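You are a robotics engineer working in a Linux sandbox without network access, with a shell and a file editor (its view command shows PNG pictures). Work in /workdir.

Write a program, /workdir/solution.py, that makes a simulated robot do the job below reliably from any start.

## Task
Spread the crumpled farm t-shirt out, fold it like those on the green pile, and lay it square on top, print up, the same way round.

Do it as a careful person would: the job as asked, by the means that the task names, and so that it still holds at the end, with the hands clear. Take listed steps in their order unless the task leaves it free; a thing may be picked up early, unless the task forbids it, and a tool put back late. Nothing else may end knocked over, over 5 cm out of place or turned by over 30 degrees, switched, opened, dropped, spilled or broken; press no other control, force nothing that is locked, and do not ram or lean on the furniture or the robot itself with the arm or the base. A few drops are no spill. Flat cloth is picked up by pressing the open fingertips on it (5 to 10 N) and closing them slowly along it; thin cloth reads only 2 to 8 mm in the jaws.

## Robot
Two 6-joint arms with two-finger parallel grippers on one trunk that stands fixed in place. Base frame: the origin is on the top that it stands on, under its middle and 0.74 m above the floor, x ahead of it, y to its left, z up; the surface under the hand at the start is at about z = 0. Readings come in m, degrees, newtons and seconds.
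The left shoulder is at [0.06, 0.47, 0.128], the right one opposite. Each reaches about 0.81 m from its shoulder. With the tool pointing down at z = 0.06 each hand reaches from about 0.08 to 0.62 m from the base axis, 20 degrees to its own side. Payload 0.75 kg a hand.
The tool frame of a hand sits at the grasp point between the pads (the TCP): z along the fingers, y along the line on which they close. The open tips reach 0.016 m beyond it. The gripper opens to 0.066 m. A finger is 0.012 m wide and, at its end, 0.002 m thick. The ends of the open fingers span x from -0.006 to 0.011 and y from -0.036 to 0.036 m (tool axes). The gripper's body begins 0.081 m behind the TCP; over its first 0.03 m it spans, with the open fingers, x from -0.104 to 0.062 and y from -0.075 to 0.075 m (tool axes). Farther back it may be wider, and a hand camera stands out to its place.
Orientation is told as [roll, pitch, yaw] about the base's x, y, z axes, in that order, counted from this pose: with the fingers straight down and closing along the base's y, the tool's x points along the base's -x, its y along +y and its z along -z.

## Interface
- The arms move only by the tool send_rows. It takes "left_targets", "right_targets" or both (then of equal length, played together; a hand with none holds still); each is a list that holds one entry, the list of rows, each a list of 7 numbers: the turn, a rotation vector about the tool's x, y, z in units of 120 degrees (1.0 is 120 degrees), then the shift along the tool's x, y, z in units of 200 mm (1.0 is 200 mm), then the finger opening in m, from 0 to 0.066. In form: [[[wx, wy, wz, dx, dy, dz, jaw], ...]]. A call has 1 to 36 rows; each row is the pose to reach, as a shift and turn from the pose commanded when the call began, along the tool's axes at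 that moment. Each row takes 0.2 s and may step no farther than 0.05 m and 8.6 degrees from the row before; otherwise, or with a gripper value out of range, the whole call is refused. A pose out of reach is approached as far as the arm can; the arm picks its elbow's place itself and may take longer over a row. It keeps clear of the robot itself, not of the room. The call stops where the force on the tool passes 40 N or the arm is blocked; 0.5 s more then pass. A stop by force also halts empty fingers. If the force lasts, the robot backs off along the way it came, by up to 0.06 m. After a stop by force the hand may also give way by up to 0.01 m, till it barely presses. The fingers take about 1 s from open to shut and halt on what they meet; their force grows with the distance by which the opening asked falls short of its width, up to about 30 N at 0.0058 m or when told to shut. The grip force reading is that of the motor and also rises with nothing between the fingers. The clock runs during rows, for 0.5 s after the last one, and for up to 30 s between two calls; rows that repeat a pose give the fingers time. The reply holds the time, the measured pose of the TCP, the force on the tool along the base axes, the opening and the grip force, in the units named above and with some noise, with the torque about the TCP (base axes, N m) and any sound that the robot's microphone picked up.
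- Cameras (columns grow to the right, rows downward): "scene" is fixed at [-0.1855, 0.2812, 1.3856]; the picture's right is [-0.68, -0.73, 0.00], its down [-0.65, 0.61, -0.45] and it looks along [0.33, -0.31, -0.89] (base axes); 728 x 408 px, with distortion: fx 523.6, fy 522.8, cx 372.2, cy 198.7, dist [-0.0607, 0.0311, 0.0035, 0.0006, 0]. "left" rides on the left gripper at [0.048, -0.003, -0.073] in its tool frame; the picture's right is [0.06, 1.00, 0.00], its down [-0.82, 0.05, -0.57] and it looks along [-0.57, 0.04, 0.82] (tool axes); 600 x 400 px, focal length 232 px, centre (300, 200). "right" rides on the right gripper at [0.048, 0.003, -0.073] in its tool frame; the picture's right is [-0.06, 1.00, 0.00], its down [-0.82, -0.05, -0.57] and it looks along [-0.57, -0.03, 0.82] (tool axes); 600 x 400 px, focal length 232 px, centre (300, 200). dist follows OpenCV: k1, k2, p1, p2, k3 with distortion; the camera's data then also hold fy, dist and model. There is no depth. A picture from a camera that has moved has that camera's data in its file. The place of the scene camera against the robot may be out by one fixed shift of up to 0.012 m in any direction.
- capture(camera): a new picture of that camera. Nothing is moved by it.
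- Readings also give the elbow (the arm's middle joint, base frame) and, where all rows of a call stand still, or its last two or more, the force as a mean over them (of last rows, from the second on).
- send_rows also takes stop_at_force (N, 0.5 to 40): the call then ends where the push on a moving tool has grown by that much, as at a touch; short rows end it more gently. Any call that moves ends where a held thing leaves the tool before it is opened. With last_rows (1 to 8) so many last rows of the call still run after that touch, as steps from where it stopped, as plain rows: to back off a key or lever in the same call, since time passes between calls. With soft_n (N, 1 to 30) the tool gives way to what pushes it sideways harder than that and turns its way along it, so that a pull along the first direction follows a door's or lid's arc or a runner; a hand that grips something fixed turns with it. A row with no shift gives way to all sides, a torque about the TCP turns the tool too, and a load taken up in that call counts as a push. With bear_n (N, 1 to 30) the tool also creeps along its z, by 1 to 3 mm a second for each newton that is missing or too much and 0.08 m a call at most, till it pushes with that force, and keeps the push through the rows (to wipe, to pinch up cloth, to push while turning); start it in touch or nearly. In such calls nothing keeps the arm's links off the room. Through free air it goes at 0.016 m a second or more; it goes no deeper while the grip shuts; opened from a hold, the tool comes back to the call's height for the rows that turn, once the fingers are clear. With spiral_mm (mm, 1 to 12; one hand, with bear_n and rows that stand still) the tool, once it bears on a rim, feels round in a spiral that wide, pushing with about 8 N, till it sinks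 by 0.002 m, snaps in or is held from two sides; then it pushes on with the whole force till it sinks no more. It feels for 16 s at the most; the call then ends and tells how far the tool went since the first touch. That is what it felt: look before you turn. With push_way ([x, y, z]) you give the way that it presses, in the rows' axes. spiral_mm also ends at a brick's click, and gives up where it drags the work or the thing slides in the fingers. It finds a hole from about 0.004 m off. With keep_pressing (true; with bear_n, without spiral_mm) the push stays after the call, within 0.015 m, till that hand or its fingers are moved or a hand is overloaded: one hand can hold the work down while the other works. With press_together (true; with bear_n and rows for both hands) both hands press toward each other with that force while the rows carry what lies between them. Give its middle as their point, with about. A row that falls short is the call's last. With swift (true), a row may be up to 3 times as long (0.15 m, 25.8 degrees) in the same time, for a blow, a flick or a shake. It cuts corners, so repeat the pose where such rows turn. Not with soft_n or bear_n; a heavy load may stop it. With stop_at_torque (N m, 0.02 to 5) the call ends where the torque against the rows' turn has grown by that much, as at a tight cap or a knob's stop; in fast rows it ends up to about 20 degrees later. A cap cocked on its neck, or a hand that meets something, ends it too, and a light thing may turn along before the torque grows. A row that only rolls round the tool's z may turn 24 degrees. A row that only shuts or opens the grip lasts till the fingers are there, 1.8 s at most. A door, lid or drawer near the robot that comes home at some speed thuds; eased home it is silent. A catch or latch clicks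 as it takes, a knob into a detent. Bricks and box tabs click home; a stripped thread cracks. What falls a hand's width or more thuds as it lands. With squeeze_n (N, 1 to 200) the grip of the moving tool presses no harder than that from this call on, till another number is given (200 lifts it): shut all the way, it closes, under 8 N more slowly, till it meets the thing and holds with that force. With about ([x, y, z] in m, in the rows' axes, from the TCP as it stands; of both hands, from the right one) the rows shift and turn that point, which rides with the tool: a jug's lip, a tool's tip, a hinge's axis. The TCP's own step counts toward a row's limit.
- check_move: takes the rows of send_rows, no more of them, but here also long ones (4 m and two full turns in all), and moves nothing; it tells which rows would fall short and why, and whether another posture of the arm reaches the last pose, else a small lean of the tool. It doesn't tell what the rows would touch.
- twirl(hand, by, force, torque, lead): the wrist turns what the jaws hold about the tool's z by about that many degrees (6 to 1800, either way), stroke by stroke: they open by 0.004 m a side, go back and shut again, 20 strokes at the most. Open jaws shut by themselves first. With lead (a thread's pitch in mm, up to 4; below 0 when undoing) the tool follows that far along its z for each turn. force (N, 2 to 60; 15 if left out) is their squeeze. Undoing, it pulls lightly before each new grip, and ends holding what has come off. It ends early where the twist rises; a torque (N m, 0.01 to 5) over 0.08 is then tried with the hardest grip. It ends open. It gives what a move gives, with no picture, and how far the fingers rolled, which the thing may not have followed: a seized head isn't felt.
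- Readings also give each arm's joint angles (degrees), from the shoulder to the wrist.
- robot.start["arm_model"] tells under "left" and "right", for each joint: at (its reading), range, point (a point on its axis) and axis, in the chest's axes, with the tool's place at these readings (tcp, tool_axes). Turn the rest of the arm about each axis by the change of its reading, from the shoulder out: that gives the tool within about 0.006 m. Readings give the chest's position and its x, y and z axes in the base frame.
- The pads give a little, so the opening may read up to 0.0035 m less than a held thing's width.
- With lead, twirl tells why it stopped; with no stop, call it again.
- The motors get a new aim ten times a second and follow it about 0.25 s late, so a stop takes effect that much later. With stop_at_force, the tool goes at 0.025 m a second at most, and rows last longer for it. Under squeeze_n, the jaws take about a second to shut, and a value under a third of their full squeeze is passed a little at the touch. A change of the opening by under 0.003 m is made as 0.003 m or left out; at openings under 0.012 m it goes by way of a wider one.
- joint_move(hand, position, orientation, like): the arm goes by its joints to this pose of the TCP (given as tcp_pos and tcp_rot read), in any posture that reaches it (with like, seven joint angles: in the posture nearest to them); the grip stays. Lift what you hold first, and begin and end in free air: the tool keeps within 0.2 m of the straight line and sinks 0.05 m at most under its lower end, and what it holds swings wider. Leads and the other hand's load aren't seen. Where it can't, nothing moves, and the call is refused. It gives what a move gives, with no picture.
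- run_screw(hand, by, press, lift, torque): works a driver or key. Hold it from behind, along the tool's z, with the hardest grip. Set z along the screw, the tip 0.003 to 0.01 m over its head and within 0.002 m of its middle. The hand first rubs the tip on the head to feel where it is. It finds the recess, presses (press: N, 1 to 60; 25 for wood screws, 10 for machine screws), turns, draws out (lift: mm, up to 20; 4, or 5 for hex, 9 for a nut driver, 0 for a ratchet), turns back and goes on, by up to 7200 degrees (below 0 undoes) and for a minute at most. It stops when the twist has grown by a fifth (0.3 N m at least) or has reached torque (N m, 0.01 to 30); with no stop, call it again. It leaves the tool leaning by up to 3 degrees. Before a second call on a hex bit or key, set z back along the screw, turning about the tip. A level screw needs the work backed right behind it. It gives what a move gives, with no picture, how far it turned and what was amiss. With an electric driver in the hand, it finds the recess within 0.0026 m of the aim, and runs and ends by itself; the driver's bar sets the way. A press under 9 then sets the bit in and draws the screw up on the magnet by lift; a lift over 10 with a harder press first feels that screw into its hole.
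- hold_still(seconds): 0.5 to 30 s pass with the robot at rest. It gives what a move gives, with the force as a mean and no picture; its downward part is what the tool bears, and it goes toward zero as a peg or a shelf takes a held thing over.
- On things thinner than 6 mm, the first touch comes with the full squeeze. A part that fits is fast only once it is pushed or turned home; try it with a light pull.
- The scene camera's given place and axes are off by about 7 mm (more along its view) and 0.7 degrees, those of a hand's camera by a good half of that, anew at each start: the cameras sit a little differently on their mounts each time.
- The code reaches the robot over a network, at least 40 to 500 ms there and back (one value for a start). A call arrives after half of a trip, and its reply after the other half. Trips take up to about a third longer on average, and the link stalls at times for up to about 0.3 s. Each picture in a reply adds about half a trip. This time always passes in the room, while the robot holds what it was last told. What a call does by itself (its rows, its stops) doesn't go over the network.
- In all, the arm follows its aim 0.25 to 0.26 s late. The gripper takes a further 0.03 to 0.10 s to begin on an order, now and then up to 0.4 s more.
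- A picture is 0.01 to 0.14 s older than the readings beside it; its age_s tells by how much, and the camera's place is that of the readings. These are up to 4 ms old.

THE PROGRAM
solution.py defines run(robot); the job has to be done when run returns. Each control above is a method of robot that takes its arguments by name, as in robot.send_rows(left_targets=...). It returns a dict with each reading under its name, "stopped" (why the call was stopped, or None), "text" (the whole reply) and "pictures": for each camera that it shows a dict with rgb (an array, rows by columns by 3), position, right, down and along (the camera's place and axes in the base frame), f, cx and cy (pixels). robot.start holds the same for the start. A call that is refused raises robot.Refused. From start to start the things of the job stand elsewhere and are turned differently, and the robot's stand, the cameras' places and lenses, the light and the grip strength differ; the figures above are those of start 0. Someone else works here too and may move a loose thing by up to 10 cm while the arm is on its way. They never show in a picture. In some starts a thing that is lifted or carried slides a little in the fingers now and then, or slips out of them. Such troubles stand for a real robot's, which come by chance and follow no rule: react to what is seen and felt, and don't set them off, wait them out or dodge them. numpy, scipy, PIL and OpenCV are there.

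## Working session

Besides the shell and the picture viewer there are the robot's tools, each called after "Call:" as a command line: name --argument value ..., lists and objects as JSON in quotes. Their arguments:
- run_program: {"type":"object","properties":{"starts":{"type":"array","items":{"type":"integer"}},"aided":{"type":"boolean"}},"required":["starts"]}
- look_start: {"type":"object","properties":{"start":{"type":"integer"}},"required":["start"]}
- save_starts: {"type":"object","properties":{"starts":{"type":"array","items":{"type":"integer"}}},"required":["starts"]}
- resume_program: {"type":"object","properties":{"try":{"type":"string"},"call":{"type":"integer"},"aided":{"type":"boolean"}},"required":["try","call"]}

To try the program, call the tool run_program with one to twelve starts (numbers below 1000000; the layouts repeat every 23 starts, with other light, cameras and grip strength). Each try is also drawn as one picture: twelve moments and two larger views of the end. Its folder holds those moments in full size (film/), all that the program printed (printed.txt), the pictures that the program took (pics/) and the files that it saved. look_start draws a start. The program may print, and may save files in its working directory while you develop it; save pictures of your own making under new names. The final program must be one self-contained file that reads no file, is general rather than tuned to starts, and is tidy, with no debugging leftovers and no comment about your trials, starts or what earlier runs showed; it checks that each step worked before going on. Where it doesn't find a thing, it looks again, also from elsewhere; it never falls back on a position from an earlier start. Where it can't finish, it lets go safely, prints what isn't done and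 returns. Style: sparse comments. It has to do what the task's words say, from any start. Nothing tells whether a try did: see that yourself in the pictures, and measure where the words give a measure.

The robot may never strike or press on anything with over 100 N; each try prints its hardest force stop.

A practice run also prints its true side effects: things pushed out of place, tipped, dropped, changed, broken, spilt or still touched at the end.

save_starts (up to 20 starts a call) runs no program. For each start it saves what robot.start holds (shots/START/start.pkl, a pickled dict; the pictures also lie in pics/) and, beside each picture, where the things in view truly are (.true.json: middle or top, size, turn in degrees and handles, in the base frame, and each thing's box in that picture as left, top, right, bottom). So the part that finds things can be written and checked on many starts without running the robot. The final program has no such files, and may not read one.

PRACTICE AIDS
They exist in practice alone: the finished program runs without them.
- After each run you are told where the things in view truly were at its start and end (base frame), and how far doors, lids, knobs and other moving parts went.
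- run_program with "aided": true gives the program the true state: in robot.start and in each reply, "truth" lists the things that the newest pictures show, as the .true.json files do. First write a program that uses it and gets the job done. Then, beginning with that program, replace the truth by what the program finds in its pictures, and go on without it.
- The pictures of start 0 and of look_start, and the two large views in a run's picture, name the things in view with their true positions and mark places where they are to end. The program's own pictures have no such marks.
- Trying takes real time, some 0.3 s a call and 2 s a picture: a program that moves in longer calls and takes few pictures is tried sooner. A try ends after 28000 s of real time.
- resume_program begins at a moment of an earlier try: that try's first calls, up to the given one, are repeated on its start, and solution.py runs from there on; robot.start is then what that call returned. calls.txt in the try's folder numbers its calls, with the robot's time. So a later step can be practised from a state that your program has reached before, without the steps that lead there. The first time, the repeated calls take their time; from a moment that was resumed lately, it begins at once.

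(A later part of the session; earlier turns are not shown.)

```bash
cd /workdir; cat dev/f_job.py
```

```text
WORK_Y = 0.135
STRIP_HALF = 0.077
FOLD_TRAVEL = 0.485
CARRY_GRIP = 0.052
FLAT_SLEEVE = 0.222
ATTEMPTS, LAST_START = 7, 2200


def pair(x, apart, y=WORK_Y):
    return {h: np.array([x, y + side * apart / 2]) for h, side in SIDE_OF.items()}


def stretch_and_lay(worker, left, right, apart, widest, sleeves=False):
    """Lifts the shirt by two corners, pulls it taut between them and lays it down."""
    arms = worker.arms
    worker.pinch(worker.tip_grip("right", right))
    worker.pinch(worker.tip_grip("left", left))
    yaw = {"left": np.clip(arms.aim["left"][YAW], -110, 20), "right": np.clip(arms.aim["right"][YAW], 40, 130)}
    y = 0.115 if sleeves else WORK_Y
    arms.go({h: worker.drawn_back(h, 0.12) for h in HANDS}, worker.both(pair(0.25, apart, y), 0.4, lean=20, yaw=yaw))
    while apart < widest:
        arms.go(worker.both(pair(0.25, apart + 0.02, y), 0.4))
        if (arms.now["right_force"][1] - arms.now["left_force"][1]) / 2 > 5.2:
            break
        apart += 0.02
    worker.check()
    rest = {"left": pose(), "rows": 4}
    if sleeves:
        arms.go(worker.both(pair(0.12, apart, y), 0.41), rest, step=0.033)
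        arms.go(*worker.lay(pair(0.12, apart, y), pair(worker.wall - 0.115, apart), 0.38), step=0.1, swift=True)
    else:
        arms.go(worker.both(pair(0.16, apart), 0.39), rest, *worker.lay(pair(0.16, apart), pair(0.46, apart), 0.28),
                step=0.033)
    worker.let_go()
    worker.park()


def lay_by_hem(worker, left, right, ahead=1):
    """Hangs the shirt, which lies `ahead` of its hem or not, from the hem's corners and lays it out collar first."""
    arms, across = worker.arms, unit(left - right)
    back = ahead * left_of(across)
    for h, corner in (("right", right), ("left", left)):
        worker.pinch(worker.edge_grip(h, corner - 0.016 * back, -SIDE_OF[h] * across, heading(back), 0.019, 0.038))
    apart, rolled = 0.306, {"left": -90, "right": 90}
    near, far = pair(0.065, apart), pair(min(worker.wall, 0.6) - 0.112, apart)
    arms.go({h: pose(arms.aim[h][:2] - [0.06 * (ahead < 0), 0], 0.12) for h in HANDS},
            worker.both(pair(0.25, apart - 0.02), 0.475, lean=20, side=0, yaw=rolled))
    arms.go(worker.both(near, 0.475), {"left": pose(), "rows": 4}, step=0.033)
    worker.check()
    arms.go(*worker.lay(near, far, 0.41, yaw={h: ([0.87, 1], [rolled[h], 0.1 * rolled[h]]) for h in HANDS}),
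            step=0.11, swift=True)
    worker.let_go(HANDS, 0.03, {h: [0, 0.02 * side] for h, side in SIDE_OF.items()})
    worker.park()


def draw_out(worker, grip, height=0.0):
    """Hangs the shirt from one hand, lays it in a line and opens it by the two ends of that line."""
    h, start, end = "left", np.array([0.35, 0.52]), np.array([0.35, -0.02])
    worker.pinch(grip, height)
    lift = [worker.drawn_back(h, 0.15), worker.at(h, (0.33, 0.33), 0.45, lean=30, yaw=-40)]
    if length(grip.xy - worker.pile.frame.origin) < 0.25:
        # Straight up, so that the cloth peels off the pile and does not drag it.
        lift = [worker.at(h, grip.xy + [0, 0.035], 0.3, lean=50), worker.at(h, (0.28, 0.02), 0.47, lean=55),
                worker.at(h, (0.33, 0.33), 0.52, lean=45, yaw=-40)]
    worker.arms.go(*[{h: p} for p in lift], {h: worker.at(h, start, 0.58, lean=60)}, {h: pose(), "rows": 5},
                   *worker.lay({h: start}, {h: end}, 0.48, lean={h: ([0, 1], [50, 0])}), step=0.042)
    worker.let_go([h])
    worker.park()
    ends = sorted(tips(worker.shirt()), key=lambda tip: length(tip[0] - end))
    if len(ends) < 2:
        raise Trouble("no corners show")
    mark(worker, "line", [ends[-1], ends[0]])  # DBG
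    stretch_and_lay(worker, ends[-1], ends[0], min(length(ends[-1][0] - ends[0][0]) - 0.01, 0.48), 0.53)


def fetch(worker, grip):
    """Brings the shirt to where the left hand reaches it."""
    worker.pinch(grip)
    worker.arms.go({"right": worker.drawn_back("right", 0.42)}, {"right": worker.at("right", (0.36, -0.05), 0.42)},
                   {"right": worker.at("right", (0.36, 0.1), 0.04)})
    worker.let_go(["right"])
    worker.park()


def take_off_pile(worker):
    pile = worker.pile
    for place in ([0.06, 0.055], pile.print.place, [-0.06, 0.05]):
        view = worker.look(0.05)
        if pile.track(view.pic) or pieces(view.cloth & ~pile.mask(), 0.015):
            return
        spot = pile.frame.table(place), -pile.frame.across
        worker.attempt(draw_out, worker.tip_grip("left", spot, inset=0, slack=16), 0.05)


def steps_from_flat(mask, frame, fit, print_up, times):
    """What would better a shirt that lies open, and corners to hang it from; None where it is ready to fold."""
    uv = frame.own(outline(mask))
    middle = uv[abs(uv[:, 1]) < 0.1, 0]
    body = np.percentile(middle, 90) - np.percentile(middle, 30)
    ends = [outermost(frame, mask, side, 0.27, 0.39) for side in (-1, 1)]
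    sleeves = [(frame.table(end), -side * frame.across) for end, side in zip(ends, (-1, 1))]
    log("   FLAT", body.round(3), np.round(ends, 3).tolist())  # DBG
    steps = [(stretch_and_lay, *sleeves, min(0.43, length(ends[0] - ends[1]) + 0.01), 0.465, True)]
    if print_up:
        return [], sleeves
    if fit > 0.88 - 0.02 * times and body > 0.403 - 0.008 * times:
        return None
    hem = [frame.table(outermost(frame, mask, side, -0.03, 0.08, -0.6)) for side in (-1, 1)]
    if times % 2 == 0 and fit > 0.85 and length(hem[0] - hem[1]) > 0.29:
        steps.insert(0, (lay_by_hem, *hem, -1))
    return steps, sleeves


def steps_from_folded(mask, corners, clear, print_up):
    """What would open a shirt that lies folded over once, and corners to hang it from."""
    ring, found = outline(mask), tips(mask, 140) or tips(mask, 175)
    near = [min(found, key=lambda tip: length(tip[0] - corner)) for corner in corners]
    for i in HEM:
        if length(near[i][0] - corners[i]) > 0.025:
            near[i] = ring[length(ring - corners[i]).argmin()], unit(GRID[mask].mean(0) - corners[i])
    error = np.array([length(tip[0] - corner) for tip, corner in zip(near, corners)])
    edge = np.linspace(near[0][0], near[1][0], 9)
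    straight = cKDTree(ring).query(edge)[0].max() < 0.025 and 0.25 < length(edge[0] - edge[-1]) < 0.35
    log("err", np.round(error, 3), straight)  # DBG
    hem, sleeves = (sorted([near[i] for i in two], key=lambda tip: -tip[0][1]) for two in (HEM, SLEEVES))
    steps, holds = [], [near[i] for i in SLEEVES + HEM if clear[i] and error[i] < 0.03]
    if clear[HEM].all() and error[HEM].max() < 0.05 and straight:
        steps.append((lay_by_hem, hem[0][0], hem[1][0]))
    if clear[SLEEVES].all() and error[SLEEVES].max() < 0.07:
        if print_up and not steps:
            # It would end print up; hanging it from the left sleeve turns it over.
            return [], sleeves[:1] + holds
        steps.append((stretch_and_lay, *sleeves, 0.43, 0.465, True))
    return steps, holds


def spread(worker, shapes):
    """Gets the shirt flat, print down and collar toward the robot, and returns its frame."""
    before, stuck, times_flat = np.zeros(MAP_SHAPE, bool), 0, 0
    for _ in range(12):
        mask = worker.shirt()
        stuck = stuck + 1 if overlap(mask, before) > 0.9 else 0
        before = mask
        print_up = (worker.view.orange & mask).sum() > 30
        frame, fit = fit_flat(mask)
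        likeness, corners, clear = shapes.fit(mask)
        log("state", round(fit, 2), round(frame.angle), round(likeness, 2), clear, (worker.view.orange & mask).sum(), stuck)  # DBG
        if worker.arms.now["clock"] > V["abort"]: raise SystemError  # DBG
        plan = [], []
        if fit > 0.77 and abs(wrap(frame.angle - 180)) < 20:
            mark(worker, "flat", [], [frame.table(np.vstack([SHIRT, SHIRT[:1]]))])  # DBG
            plan = steps_from_flat(mask, frame, fit, print_up, times_flat)
            if plan is None:
                return frame
            times_flat += not print_up
        elif likeness > 0.82:
            plan = steps_from_folded(mask, corners, clear, print_up)
        if fit <= 0.77: mark(worker, "laid" if likeness > 0.82 else "heap", plan[1][:1] or lobes(mask)[:1])  # DBG
        steps, holds = plan
        holds = holds + lobes(mask) + tips(mask, 160)
        for step, hand in ((draw_out, "left"), (fetch, "right")):
            if len(steps) <= stuck:
                steps += [(step, grip) for grip in (worker.tip_grip(hand, tip) for tip in holds) if grip.room > 0]
        if not steps:
            raise Trouble("the shirt lies out of reach")
        worker.attempt(*steps[stuck % len(steps)])
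    raise Trouble("the shirt is not spread out")


def turn_over(worker, grip, end):
    """Carries a flap in an arc to `end`, and keeps hold of it."""
    h = grip.hand
    worker.pinch(grip)
    way, reach = unit(end - grip.xy), length(end - grip.xy)
    first = grip.pose[LEAN:JAW] @ [outward(h, grip.pose), left_of(outward(h, grip.pose))]
    legs = []
    for angle in np.radians(np.arange(30, 181, 30)):
        t = (1 - np.cos(angle)) / 2
        legs.append({h: worker.at(h, grip.xy + t * reach * way, 0.02 + 0.014 * t + 0.38 * reach * np.sin(angle),
                                  toward=(1 - t) * first - t * 40 * way)})
    worker.arms.go(*legs, step=0.03)
    worker.check([h])


def leave_flap(worker, inward):
    worker.let_go(["left"], 0.026, {"left": 0.016 * inward})
    worker.park(["left"])


def fold_sleeve(worker, frame, side, mask):
    inward, before = -side * frame.across, outline(mask)
    turned_up = side * outermost(frame, mask, side, 0.27, 0.37)[1] < FLAT_SLEEVE
    u, v = outermost(frame, worker.clear_of_foot(mask), side, 0.27, 0.335) * [1, side]
    # The first flap rolls back a little when its hem corner follows.
    half = STRIP_HALF - 0.005 * turned_up - 0.005 * (side > 0)
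    log("   sleeve", side, round(u, 3), round(v, 3))  # DBG
    if v < half + 0.02:
        return
    other = edge_at(frame, before, -side, 0.25, 0.38)
    if side < 0 and other > 0:
        half += np.clip(0.6 * (STRIP_HALF + 0.006 - other), -0.006, 0.012)
    # The fold's loop takes up cloth.
    end = 2 * half - v + 0.048 + 0.01 * side
    grip = worker.tip_grip("left", (frame.table([u, side * v]), inward), inset=0.009, opening=0.034, slack=16)
    turn_over(worker, grip, frame.table([u + 0.012, side * np.fmax(end, 0.03 - other)]))
    points = worker.free_edges(0.007)
    too_wide = edge_at(follow(frame, before, points, side), points, side, 0.27, 0.39) - half
    log("   too wide", round(too_wide, 3)); mark(worker, "held")  # DBG
    if too_wide > 0.006:
        p, by = worker.arms.aim["left"], min(1.8 * too_wide, 0.05) * inward
        worker.arms.go(*[{"left": pose(p[:2] + t * by, z)} for t, z in ((0.3, 0.06), (1, 0.055), (1, p[2]))], step=0.02)
    leave_flap(worker, inward)


def fold_hem(worker, frame, side, mask):
    inward, corner = -side * frame.across, outermost(frame, mask, side, -0.03, 0.08, -0.6)
    log("   hem", side, corner.round(3))  # DBG
    if abs(corner[1]) < STRIP_HALF + 0.009:
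        return
    grip = worker.edge_grip("left", frame.table(corner) + 0.012 * inward, frame.along, frame.angle - 270, slack=24)
    turn_over(worker, grip, frame.table([0.01 - 0.012 * side, side * (STRIP_HALF - 0.048 + 0.006 * side)]))
    leave_flap(worker, inward)


def tuck_in(worker, frame, side, uv, edge):
    """Folds what sticks out at `uv` in over the strip's edge."""
    inward = -side * frame.across
    grip = worker.tip_grip("left", (frame.table(uv), inward), inset=0.009, opening=0.034, slack=16)
    turn_over(worker, grip, frame.table([uv[0], side * min(2 * edge - abs(uv[1]) + 0.009, edge - 0.028)]))
    leave_flap(worker, inward)


def fold_sides(worker, frame):
    """Folds both sides in, which leaves a strip."""
    mask = worker.shirt(0.007)
    for side in (1, -1):
        for step in (fold_sleeve, fold_hem, tuck_in):
            widest = outermost(frame, worker.clear_of_foot(mask), side, -0.03, 0.42)
            if step is not tuck_in:
                worker.attempt(step, frame, side, mask)
            elif abs(widest[1]) > STRIP_HALF + 0.032:
                log("   rest", side, widest.round(3))  # DBG
                worker.attempt(step, frame, side, widest, STRIP_HALF)
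            else:
                continue
            before, mask = outline(mask), worker.shirt(0.007)
            frame = follow(frame, before, outline(mask), side)
            profile(step.__name__, frame, outline(mask), side); mark(worker, "fold", [], guide(frame))  # DBG
    for side in (1, -1):
        strip, half = fit_box(mask)
        widest = outermost(strip, mask, side, -half[0] - 0.02, half[0] + 0.02)
        if abs(widest[1]) > max(half[1] + 0.017, STRIP_HALF + 0.02):
            log("   rest2", side, widest.round(3), half.round(3))  # DBG
            worker.attempt(tuck_in, strip, side, widest, half[1])
            mask = worker.shirt(0.007)
    strip, half = fit_box(mask)
    log("STRIP", strip.origin.round(3), round(strip.angle, 1), (2 * half).round(3)); mark(worker, "strip", [], [boxline(strip, half)])  # DBG
    if not (0.19 < half[0] < 0.235 and 0.062 < half[1] < 0.1 and abs(strip.angle) < 20):
        raise Trouble("the sides are not folded in")
    return strip, mask


def fold_in_half(worker, strip, mask):
    """Swings the collar end over onto the hem end, briskly, so that the sleeves stay in."""
    arms = worker.arms
    neck, hem = end_at(strip, mask, -1), end_at(strip, mask, 1)
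    edges = side_edges(strip, mask, neck + 0.042)
    arms.go({"left": worker.at("left", edges["left"] + [0.08, 0.14], 0.15, yaw=-100, lean=0),
             "right": worker.at("right", edges["right"] + [0.05, -0.02], 0.13, yaw=100, lean=10)})
    held = {}
    for h in ("right", "left"):
        inward = -SIDE_OF[h] * strip.across
        held[h] = worker.pinch(worker.edge_grip(h, edges[h], inward, strip.angle + 180, bite=0.018, dip=4), 0.006)
        worker.shift[h] = arms.measured(h)[:2] - held[h]
        if h == "right":
            pitch = np.degrees(np.arcsin(arms.fingers(h)[:2] @ strip.along))
            arms.go({h: worker.at(h, arms.aim[h][:2] - worker.shift[h] - 0.005 * inward, arms.aim[h][2] + 0.005,
                                  26 * inward + 0.85 * pitch * strip.along)})
    start = strip.own((held["left"] + held["right"]) / 2)
    end = np.array([2 * neck + FOLD_TRAVEL - start[0], strip.own(sum(side_edges(strip, mask, hem - 0.06).values()) / 2)[1]])
    back = np.clip(strip.table([neck + FOLD_TRAVEL, 0])[0] - (worker.wall - 0.052), 0, 0.06)
    apart = length(held["left"] - held["right"]) + 0.026
    yaws = {h: arms.aim[h][YAW] for h in HANDS}

    def leg(t, z, rolled):
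        poses = {}
        for h, side in SIDE_OF.items():
            poses[h] = worker.at(h, strip.table(start + t * (end - start) + [-back, side * apart / 2]), z,
                                 toward=-side * 32 * strip.across + 18 * t * strip.along,
                                 yaw=yaws[h] + rolled * (strip.angle - yaws[h]))
            poses[h][2] += (0.012 if z < 0.05 else 0.03) * length(poses[h][:2] - SHOULDER[h][:2])
        return poses
    arms.go(leg(0, 0.028, 0), step=0.03)
    worker.check()
    arc = (0.12, 0.09), (0.35, 0.135), (0.64, 0.128), (0.86, 0.09), (0.95, 0.055)
    arms.go(*[leg(t, z, 0.09 + 0.1 * i) for i, (t, z) in enumerate(arc)], step=0.138, swift=True)
    arms.go(leg(0.97, 0.048, 1))
    arms.go({h: p + np.r_[arms.lag(h).clip(-0.012, 0.012) * [1, 1, 0.5], 0, 0, 0, 0]
             for h, p in leg(1, 0.036, 1).items()}, step=0.02)
    worker.check()
    worker.let_go(HANDS, 0.03, {h: 0.022 * side * strip.across for h, side in SIDE_OF.items()})
    worker.park()


def found(leeway, *checks):
    """The faults among (fault, measure, what is aimed at, what can still pass)."""
    return [fault for fault, measure, aim, limit in checks if measure > aim + leeway * (limit - aim)]


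def sticking_out(mask, box, half):
    """How far the outline passes its rectangle, the collar's points apart."""
    uv = box.own(outline(mask))
    return (np.r_[abs(uv[:, 1]).max(), -uv[:, 0].min(), uv[:, 0].max() - 0.005] - half[[1, 0, 0]]).max()


class Packet:
    """The folded shirt on the table, measured against the pile."""

    def __init__(self, worker, leeway):
        pile = worker.pile
        self.mask = worker.shirt(0.012)
        self.frame, self.half = fit_box(self.mask)
        top = View(worker.view.pic, 0.035)
        printed, likeness = pile.print.find(top, self.frame)
        self.print = Print(top, self.frame)
        _, aside, turned = self.frame.offset(printed)
        beyond = sticking_out(self.mask, self.frame, self.half)
        log("PACKET", self.frame.origin.round(3), round(self.frame.angle, 1), (2 * self.half).round(3), "beyond", beyond.round(3), "print", self.frame.offset(printed).round(3), round(likeness, 2), "fill", round(self.mask.sum() * CELL ** 2 / (4 * self.half.prod()), 2)); mark(worker, "packet", [], [boxline(self.frame, self.half)])  # DBG
        if likeness < 0.6 or abs(self.half - pile.half).max() > 0.025:
            raise Trouble("the shirt is not folded print up")
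        self.faults = found(
            leeway,
            ("it is not of the pile's size", abs(2 * (self.half - pile.half) - [0.005, 0.001]).max(), 0.017, 0.021),
            ("something sticks out of it", beyond, 0.014, 0.016),
            ("it is not a rectangle", 1 - self.mask.sum() * CELL ** 2 / (4 * self.half.prod()), 0.05, 0.07),
            ("it is folded askew", abs(turned + 4), 10, 14),
            ("its collar is not in the middle", abs(aside), 0.019, 0.023),
            ("it is not smooth", 1 - likeness, 0.18, 0.23))


def carry_to_pile(worker, packet):
    """Takes the packet by both sides near its fold, slides it behind the pile and draws it on, steering by its print."""
    arms, pile, box = worker.arms, worker.pile, packet.frame
    edges = side_edges(box, packet.mask, CARRY_GRIP - packet.half[0])
    yaws, held = {"left": 0, "right": 180}, {}
    for h in ("right", "left"):
        grip = worker.edge_grip(h, edges[h], -SIDE_OF[h] * box.across, box.angle + yaws[h], bite=0.031, opening=0.049,
                                dip=16, scoop=14)
        held[h] = worker.pinch(grip, 0.016, least=0.0038)
    apart = length(held["left"] - held["right"]) + 0.014
    first = {h: np.degrees(np.arcsin(arms.fingers(h)[:2] @ box.along)) for h in HANDS}
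    # How the fingers lean, along and across the packet: as taken, behind the pile, lifted and on the pile.
    leans = {"left": [(first["left"], -26), (5, -42), (3, -45), (-8, -40)],
             "right": [(first["right"], 24), (-5, 20), (-14, 14), (-26, 5)]}
    taken = box.own((held["left"] + held["right"]) / 2)
    correction = np.zeros(3)
    log("   HELD", round(apart, 3), {h: round(first[h]) for h in HANDS}, [round(arms.width(h), 4) for h in HANDS])  # DBG

    def leg(frame, z, stage):
        poses = {}
        for h, sag in (("left", 0.019), ("right", 0.006)):
            lean = leans[h][stage]
            place = frame.moved(*taken).moved(*correction).table([-0.012 * np.radians(lean[0] - first[h]), SIDE_OF[h] * apart / 2])
            poses[h] = worker.at(h, place, z + sag * (z > 0.05), toward=frame.table(lean) - frame.origin,
                                 yaw=frame.angle + yaws[h])
        return poses

    def steer(frame):
        worker.check()
        seen, likeness = packet.print.find(worker.look(0.077), frame, 0.03, 12)
        error = frame.moved(*packet.print.place).offset(seen.moved(*packet.print.place))
        log("   SEEN", error.round(3), round(likeness, 2), "corr", correction.round(3)); mark(worker, V["names"].pop(0), [], [boxline(pile.frame, pile.half), boxline(frame, packet.half)])  # DBG
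        if likeness > 0.55:
            correction[:] = (correction - error * [1, 1, 0.4 * (likeness > 0.66)]).clip([-0.025, -0.02, -8], [0.025, 0.02, 8])

    V["names"] = ["short", "near", "there"]  # DBG
    pile.track(worker.look().pic)
    goal = pile.frame.moved(0.001, 0.003, 1)
    arms.go(leg(box, 0.04, 0), leg(goal.moved(0.26, 0.04), 0.048, 1), step=0.025)
    worker.check()
    # Lengthwise, so that the folds stay shut, and so high that the trailing cloth does not pull the pile along.
    correction[1] = 0.005
    arms.go(leg(goal.moved(0.225), 0.128, 2), leg(goal.moved(0.065), 0.128, 3),
            {**leg(goal.moved(0.026), 0.08, 3), "rows": 2}, step=0.135, swift=True)
    steer(goal.moved(0.026))
    arms.go(leg(goal.moved(0.02), 0.092, 3), leg(goal.moved(0.008), 0.082, 3), step=0.015)
    steer(goal.moved(0.008))
    arms.go(leg(goal, 0.07, 3), step=0.015)
    worker.check()
    worker.attempt(leave_on_pile, goal)


def leave_on_pile(worker, frame):
    arms = worker.arms
    room = length(arms.aim["right"][:2] - SHOULDER["right"][:2]) - 0.138
    # The outstretched left arm sags as it draws back.
    worker.let_go(HANDS, 0.036, {"left": 0.024 * frame.across + 0.004 * frame.along,
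                                 "right": -np.clip(room, 0.005, 0.02) * frame.across}, {"left": 0.018})
    away = {"left": [0.06, 0.06], "right": [0.1, 0]}
    arms.go({h: pose(arms.aim[h][:2] + away[h], 0.17) for h in HANDS}, anyway=True)
    worker.park()


def press_fold(worker, frame, half, height):
    if height < 0.02:
        for v in (-0.036, 0.036):
            worker.press("left", frame.table([0.022 - half[0], v]), frame.angle, height, 0.05)
        return worker.park(["left"])
    for h, places in (("left", (0.005, 0.055)), ("right", (-0.05,))):
        for v in places:
            with suppress(Trouble):
                worker.press(h, frame.table([0.026 - half[0], v]), frame.angle + 90, height, 0.026)
                log("   pressed", h, v)
        worker.arms.go({h: pose(worker.arms.aim[h][:2] + [0.1, 0], 0.17)}, anyway=True)
        worker.park([h])


def faults_on_pile(worker, leeway):
    pile, view = worker.pile, worker.look(0.058)
    printed, likeness = pile.print.find(View(view.pic, 0.07), pile.frame, 0.04, 16)
    ahead, aside, turned = pile.frame.offset(printed)
    mask = np.any(pieces(view.cloth), axis=0)
    box, half = fit_box(mask)
    uv = pile.frame.own(GRID[mask])
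    edges = np.r_[uv.max(0), -uv.min(0)] - np.tile(pile.half, 2)
    mark(worker, "done", [], [boxline(pile.frame, pile.half), boxline(box, half)])  # DBG
    log("DONE", round(float(likeness), 2), pile.frame.offset(printed).round(3), "box", pile.frame.offset(box).round(3), (2 * half).round(3), "out", sticking_out(mask, box, half).round(3), "far left near right", edges.round(3))  # DBG
    return found(
        leeway,
        ("it does not lie on the pile", pile.track(view.pic), 0, 0),
        ("its edges are not over the pile's", (edges - [0.007, 0, 0, 0]).max(), 0.022, 0.027),
        ("it is not in the middle of the pile", max(abs(ahead - 0.003), abs(aside + 0.003)), 0.016, 0.022),
        ("it is not square on the pile", max(abs(turned + 4), 2 * abs(box.angle - pile.frame.angle)), 8.5, 12),
        ("it is wider than the pile", 2 * (half[1] - pile.half[1]), 0.025, 0.032),
        ("something sticks out of it", sticking_out(mask, box, half), 0.012, 0.015),
        ("it is not smooth on the pile", 1 - likeness, 0.1, 0.13))


def fold_and_stack(worker, shapes, leeway, last):
    """One go at the whole job; returns what is wrong with the outcome."""
    take_off_pile(worker)
    fold_in_half(worker, *fold_sides(worker, spread(worker, shapes)))
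    packet = Packet(worker, leeway)
    log("FAULTS", packet.faults)  # DBG
    if V["table"]: worker.attempt(press_fold, packet.frame, packet.half, 0.0); packet = Packet(worker, leeway)  # DBG
    if V["force"]: packet.faults = []  # DBG
    if packet.faults and not last:
        return packet.faults
    carry_to_pile(worker, packet)
    if V["force"]: log("FAULTS", faults_on_pile(worker, leeway)); worker.attempt(press_fold, worker.pile.frame, worker.pile.half, 0.042)  # DBG
    return packet.faults + faults_on_pile(worker, leeway)


def run(robot):
    robot = Spy(robot); setup(robot)  # DBG
    worker, shapes, faults = Worker(robot), FoldedShapes(), []
    for attempt in range(1, ATTEMPTS + 1):
        last = attempt == ATTEMPTS or worker.arms.now["clock"] > LAST_START
        try:
            if worker.pile is None:
                worker.park()
                worker.look()
                worker.pile = worker.search(Pile)
            faults = fold_and_stack(worker, shapes, min(1, (attempt - 1) / 4), last)
        except SystemError: return  # DBG
        except (Trouble, ValueError, IndexError) as trouble:
            log("TROUBLE", traceback.format_exc()[-700:])  # DBG
            faults = [str(trouble)]
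            worker.give_up()
        log("ATTEMPT", attempt, worker.arms.now["clock"], faults)  # DBG
        if not faults or last:
            break
    print("Not done: " + "; ".join(faults) if faults else "The shirt lies folded on the pile.")
```

```bash
cd /workdir; cat dev/c_hands.py
```

```text
class Grip:
    """A pinch: its pose on the map, how wide the fingers start, and how the hand creeps and leans as they shut."""

    def __init__(self, hand, spot, room, opening, inward, creep=0.0, scoop=0.0):
        self.hand, self.pose, self.room, self.opening = hand, spot, room, opening
        self.inward, self.creep, self.scoop = inward, creep, scoop
        self.xy = spot[:2] + creep * inward


class Worker:
    """Looks and pinches. Places are those of the scene camera's map; `shift` takes them to a hand's readings."""

    PARK = {"left": pose((0.27, 0.55), 0.2, 20, 0, 0), "right": pose((0.31, -0.45), 0.2, 5, 0, 0)}
    LOOKOUT = {"left": pose((0.3, 0.25), 0.35, 0, 0, 0), "right": pose((0.33, -0.25), 0.33, 0, 0, 0)}

    def __init__(self, robot):
        self.view = View(robot.start["pictures"]["scene"])
        self.wall = find_wall(self.view.pic)
        self.arms = Arms(robot, self.wall)
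        self.shift = {h: np.zeros(2) for h in HANDS}
        self.shift_known = set()
        self.pile = None

    def look(self, z=0.004, camera="scene"):
        self.view = View(self.arms.picture(camera), z)
        return self.view

    def search(self, find):
        """What `find` makes of the view. Where it fails, each hand in turn moves and lends its own camera."""
        try:
            return find(self.view)
        except Trouble as trouble:
            missing, z = trouble, self.view.z
        for hand in HANDS:
            self.arms.go({hand: self.LOOKOUT[hand]}, anyway=True)
            views = [self.look(z), self.look(z, hand)]
            self.park([hand])
            for view in [self.look(z)] + views:
                with suppress(Trouble):
                    self.view = view
                    return find(view)
        raise missing

    def shirt(self, z=0.004):
        """The silhouette of the shirt on the table."""
        def beside_pile(view):
            found = pieces(view.cloth & ~self.pile.mask())
            if not found:
                raise Trouble("the shirt is not in view")
            return found[0]
        self.pile.track(self.look(z).pic)
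        return self.search(beside_pile)

    def clear_of_foot(self, mask):
        return mask & (length(GRID + self.shift["left"] - SHOULDER["left"][:2]) > 0.166)

    def free_edges(self, z):
        """Points of the shirt's outline that border on bare table."""
        view, pile = self.look(z), self.pile.mask()
        ring = np.vstack([outline(piece) for piece in pieces(view.cloth & ~pile, 0.0006)])
        c, r = np.round(to_cell(ring)).astype(int).T
        return ring[~grown(view.dark | ~view.seen | pile, 0.008)[r, c]]

    def at(self, hand, xy, z, toward=None, **more):
        """A pose over a place on the map; `toward` is the way the fingertips lean (degrees along x and y)."""
        xy = np.asarray(xy[:2]) + self.shift[hand]
        if toward is not None:
            more.update(lean=outward(hand, xy) @ toward, side=left_of(outward(hand, xy)) @ toward)
        return pose(xy, z, **more)

    def both(self, places, z, **more):
        return {h: self.at(h, places[h], z, **{name: v[h] if isinstance(v, dict) else v for name, v in more.items()})
                for h in HANDS}

    def _roomiest(self, hand, xy, yaws, slack, dip=(0, 0)):
        """A pose at one of the yaws, give or take `slack`, and its room. Its fingertips are level but for `dip`."""
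        spot = self.at(hand, xy, 0.018, jaw=0)
        out = outward(hand, spot)
        turn, lean, yaw = (a.ravel() for a in np.meshgrid(np.linspace(-slack, slack, 2 * int(slack // 8) + 1),
                                                          np.arange(-52, 53, 4), yaws))
        roll = wrap(yaw + turn - heading(out))
        poses = np.tile(spot, (len(turn), 1))
        poses[:, YAW] = heading(out) + roll
        toward = lean[:, None] * direction(poses[:, YAW]) + dip
        poses[:, LEAN], poses[:, SIDE] = toward @ out, toward @ left_of(out)
        other = self.arms.aim[OTHER[hand]]
        room = np.min([clearance(hand, poses + pose((0, 0), dz, 0, 0, 0, 0), self.arms.wall[hand], other)
                       for dz in (0, 0.045)], axis=0)
        best = np.argmax(4000 * room.clip(None, 0.018) - 0.4 * abs(lean) - 15 * abs(turn) / (slack + 1)
                         - 0.05 * abs(roll) - 99 * (abs(roll) > 140))
        poses[best, :2] = xy
        return poses[best], room[best]

    def tip_grip(self, hand, tip, inset=0.013, opening=0.045, slack=45):
        """A pinch across a corner of the cloth."""
        place, inward = tip
        for turn in (slack, 90):
            spot, room = self._roomiest(hand, place + inset * inward, heading(inward) + np.array([0, 180]), turn)
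            if room > 0.002:
                break
        return Grip(hand, spot, room, opening, inward)

    def edge_grip(self, hand, edge, inward, yaw, bite=0.017, opening=0.036, slack=8, dip=0, scoop=0):
        """A pinch in which one finger holds the cloth down while the other scoops its edge up."""
        spot, room = self._roomiest(hand, edge + (bite - opening / 2) * inward, [yaw], slack, dip * inward)
        return Grip(hand, spot, room, opening, inward, opening / 2, scoop)

    def sight(self, hand, xy):
        """Matches the hand camera's silhouette round xy to the scene camera's, and so renews the hand's shift."""
        close = View(self.arms.picture(hand), self.view.z)
        guess = xy + self.shift[hand]
        n, reach = 50, 13 if hand in self.shift_known else 22
        weight = (close.seen & ~grown(close.dark, 0.004)) * np.exp(-(length(GRID - guess) / 0.06) ** 2)
        c, r = np.round(to_cell(guess)).astype(int)
        patch = np.pad(((close.cloth * 2.0 - 1) * weight).astype(np.float32), n)[r:r + 2 * n + 1, c:c + 2 * n + 1]
        c, r = np.round(to_cell(xy)).astype(int)
        scene = ((self.view.cloth * 2.0 - 1) * ~self.view.dark).astype(np.float32)
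        m = n + reach
        match = cv2.matchTemplate(np.pad(scene, m)[r:r + 2 * m + 1, c:c + 2 * m + 1], patch, cv2.TM_CCORR)
        match /= max(np.abs(patch).sum(), 1.0)
        steps = np.arange(-reach, reach + 1)
        cost = 0.03 * (steps[:, None] ** 2 + steps ** 2) / reach ** 2
        j, i = np.unravel_index((match - cost).argmax(), match.shape)
        log("   sight", hand, np.round(self.shift[hand], 3), CELL * np.array([steps[j], steps[i]]), match[j, i].round(2), patch.clip(0).sum().round())  # DBG
        if match[j, i] > 0.75 and patch.clip(0).sum() > 25:
            self.shift[hand] = self.shift[hand] + CELL * np.array([steps[j], steps[i]])
            self.shift_known.add(hand)
            for h in HANDS:
                if h not in self.shift_known:
                    self.shift[h] = self.shift[hand].copy()
                self.arms.wall[h] = self.wall + self.shift[h][0]

    def pinch(self, grip, height=0.0, least=0.0):
        """Takes cloth that lies `height` thick and tells where; with under `least` in the jaws it bites once more."""
        arms, h, spot = self.arms, grip.hand, grip.pose
        log("   grip", h, grip.pose.round(3).tolist(), grip.room.round(3))  # DBG
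        if grip.room < -0.004:
            raise Trouble("the cloth is out of reach")

        def over(z, by=0.0):
            return {h: self.at(h, spot[:2] + by, z + height, yaw=spot[YAW], lean=spot[LEAN], side=spot[SIDE],
                               jaw=grip.opening)}
        fingers = orientation(h, over(0)[h])[:2, 2]
        arms.go(over(0.095, -0.06 * fingers), over(0.06))
        for deeper in (0, 0.006):
            self.sight(h, spot[:2])
            by = deeper * grip.inward - 0.016 * fingers + arms.lag(h)[:2].clip(-0.01, 0.01)
            sag = np.clip(arms.lag(h)[2] - 0.008, 0, 0.012)
            arms.go(over(0.05 + sag, by), over(0.022 + sag, by), exact=True)
            self._shut(grip, 6 if height else 4)
            if arms.holds(h) and (deeper or arms.width(h) > least):
                return grip.xy + deeper * grip.inward
            log("   MISSED", arms.width(h))  # DBG
            if arms.holds(h):
                self.let_go([h], grip.opening, {h: -grip.creep * grip.inward})
            arms.go({h: pose(z=0.05 + height)}, {**over(0.06), "rows": 4}, exact=True)
        raise Trouble("the fingers did not catch the cloth")

    def _shut(self, grip, pressing_rows):
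        arms, h = self.arms, grip.hand
        now, out = arms.aim[h], outward(h, arms.aim[h])
        shut = [{h: pose(jaw=0)}]
        if grip.creep:
            lean, side = now[LEAN:JAW] + grip.scoop * np.array([out, left_of(out)]) @ grip.inward
            shut = [{h: pose(now[:2] + grip.creep * grip.inward, now[2] - 0.0002 * grip.scoop, lean=lean, side=side,
                             jaw=0), "rows": 4}, {h: pose(), "rows": 5}]
        press = 4 if length(now[:2] - SHOULDER[h][:2]) < 0.25 else 6
        try:
            arms.go({h: pose(), "rows": pressing_rows}, *shut, exact=True, bear_n=press, squeeze_n=28,
                    push_way=(orientation(h, now).T @ -UP).tolist())
        except Trouble:
            log("   PINCHSTOP", arms.width(h))  # DBG
            arms.go({h: pose(z=arms.aim[h][2] + 0.004, jaw=0), "rows": 5}, exact=True, squeeze_n=27)
        # A slack grip tightens when it is given a new limit.
        for squeeze in (15, 28):
            if arms.holds(h) and arms.now[h + "_grasp_force"] < 18:
                arms.go({h: pose(), "rows": 2}, exact=True, squeeze_n=squeeze)

    def press(self, hand, xy, yaw, height, opening):
        """Presses the cloth down with the open fingertips."""
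        arms, (spot, room) = self.arms, self._roomiest(hand, np.asarray(xy), [yaw, yaw + 180], 8)
        if room < -0.004:
            raise Trouble("the cloth is out of reach")
        fingers = orientation(hand, self.at(hand, xy, 0, yaw=spot[YAW], lean=spot[LEAN], side=spot[SIDE]))[:, 2]
        above, on = ({hand: self.at(hand, xy - 0.016 * fingers[:2], height + z, yaw=spot[YAW], lean=spot[LEAN],
                                    side=spot[SIDE], jaw=opening)} for z in (0.085, 0.04))
        arms.go(above)
        arms.go(on, step=0.025, exact=True)
        arms.go({hand: pose(), "rows": 12}, exact=True, bear_n=8,
                push_way=(orientation(hand, arms.aim[hand]).T @ -UP).tolist())
        arms.go(above, anyway=True)

    def check(self, hands=HANDS):
        if not all(self.arms.holds(h) for h in hands):
            raise Trouble("the cloth is not in the fingers")

    def let_go(self, hands=HANDS, opening=0.04, sweep=None, rise=None):
        """Opens and draws back. With `sweep` ({hand: shift}) the hands move that way, and `rise`, as they open."""
        arms = self.arms
        legs = [{h: pose(jaw=opening) for h in hands}]
        spots = {h: arms.aim[h][:3] for h in hands}
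        if sweep:
            spots = {h: spots[h] + [*sweep[h], (rise or {}).get(h, 0.002)] for h in hands}
            legs = [{**{h: pose((arms.aim[h][:2] + spots[h][:2]) / 2, spots[h][2], jaw=opening) for h in hands},
                     "rows": 3}, {**{h: pose(spots[h]) for h in hands}, "rows": 3}]
        away = {h: spots[h] - (0.01 if sweep else 0.03) * arms.fingers(h) + 0.03 * UP for h in hands}
        arms.go(*legs, exact=True)
        arms.go({h: pose(away[h], away[h][2]) for h in hands}, anyway=True)

    def drawn_back(self, hand, z):
        p = self.arms.aim[hand]
        return pose((min(p[0], self.arms.wall[hand] - 0.22), p[1]), max(p[2], z), side=0)

    def park(self, hands=HANDS):
        self.arms.go({h: self.drawn_back(h, 0.11) for h in hands}, {h: self.PARK[h] for h in hands}, anyway=True)

    def give_up(self):
        """Puts down whatever is held and gets both hands clear, from wherever they are."""
        arms = self.arms
        with suppress(Trouble):
            high = [h for h in HANDS if arms.holds(h) and arms.aim[h][2] > 0.16]
            if high:
                arms.go({h: pose((0.3, 0.15 + 0.15 * SIDE_OF[h]), 0.08, lean=10, side=0) for h in high})
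        with suppress(Trouble):
            arms.go({h: pose(z=max(arms.aim[h][2], 0.02) + 0.012, jaw=0.04) for h in HANDS}, exact=True)
        with suppress(Trouble):
            cramped = {h: length(arms.aim[h][:2] - SHOULDER[h][:2]) < 0.25 for h in HANDS}
            arms.go({h: pose(p[:2] + 0.03 * cramped[h] * outward(h, p), max(p[2], 0.09) + 0.02)
                     for h, p in arms.aim.items()}, anyway=True)
        for hands in (["left"], ["right"], HANDS):
            with suppress(Trouble):
                self.park(hands)

    def attempt(self, step, *arguments):
        """Runs a step whose outcome the next look will judge."""
        try:
            step(self, *arguments)
        except Trouble:
            log("trouble", sys.exc_info()[1])  # DBG
            self.give_up()

    def lay(self, starts, ends, depth, **turning):
        """Legs that lay cloth, hanging `depth` below the hands, down and draw it out.

        `turning` gives parts of the pose as {hand: (shares of the way, values)}."""
        return [{h: self.at(h, starts[h] + t * (ends[h] - starts[h]), 0.028 + (depth - 0.028) * (1 - t) ** 0.65,
                            **{name: np.interp(t, *v[h]) for name, v in turning.items()})
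                 for h in starts} for t in (0, 0.25, 0.5, 0.7, 0.87, 0.97, 1)]
```

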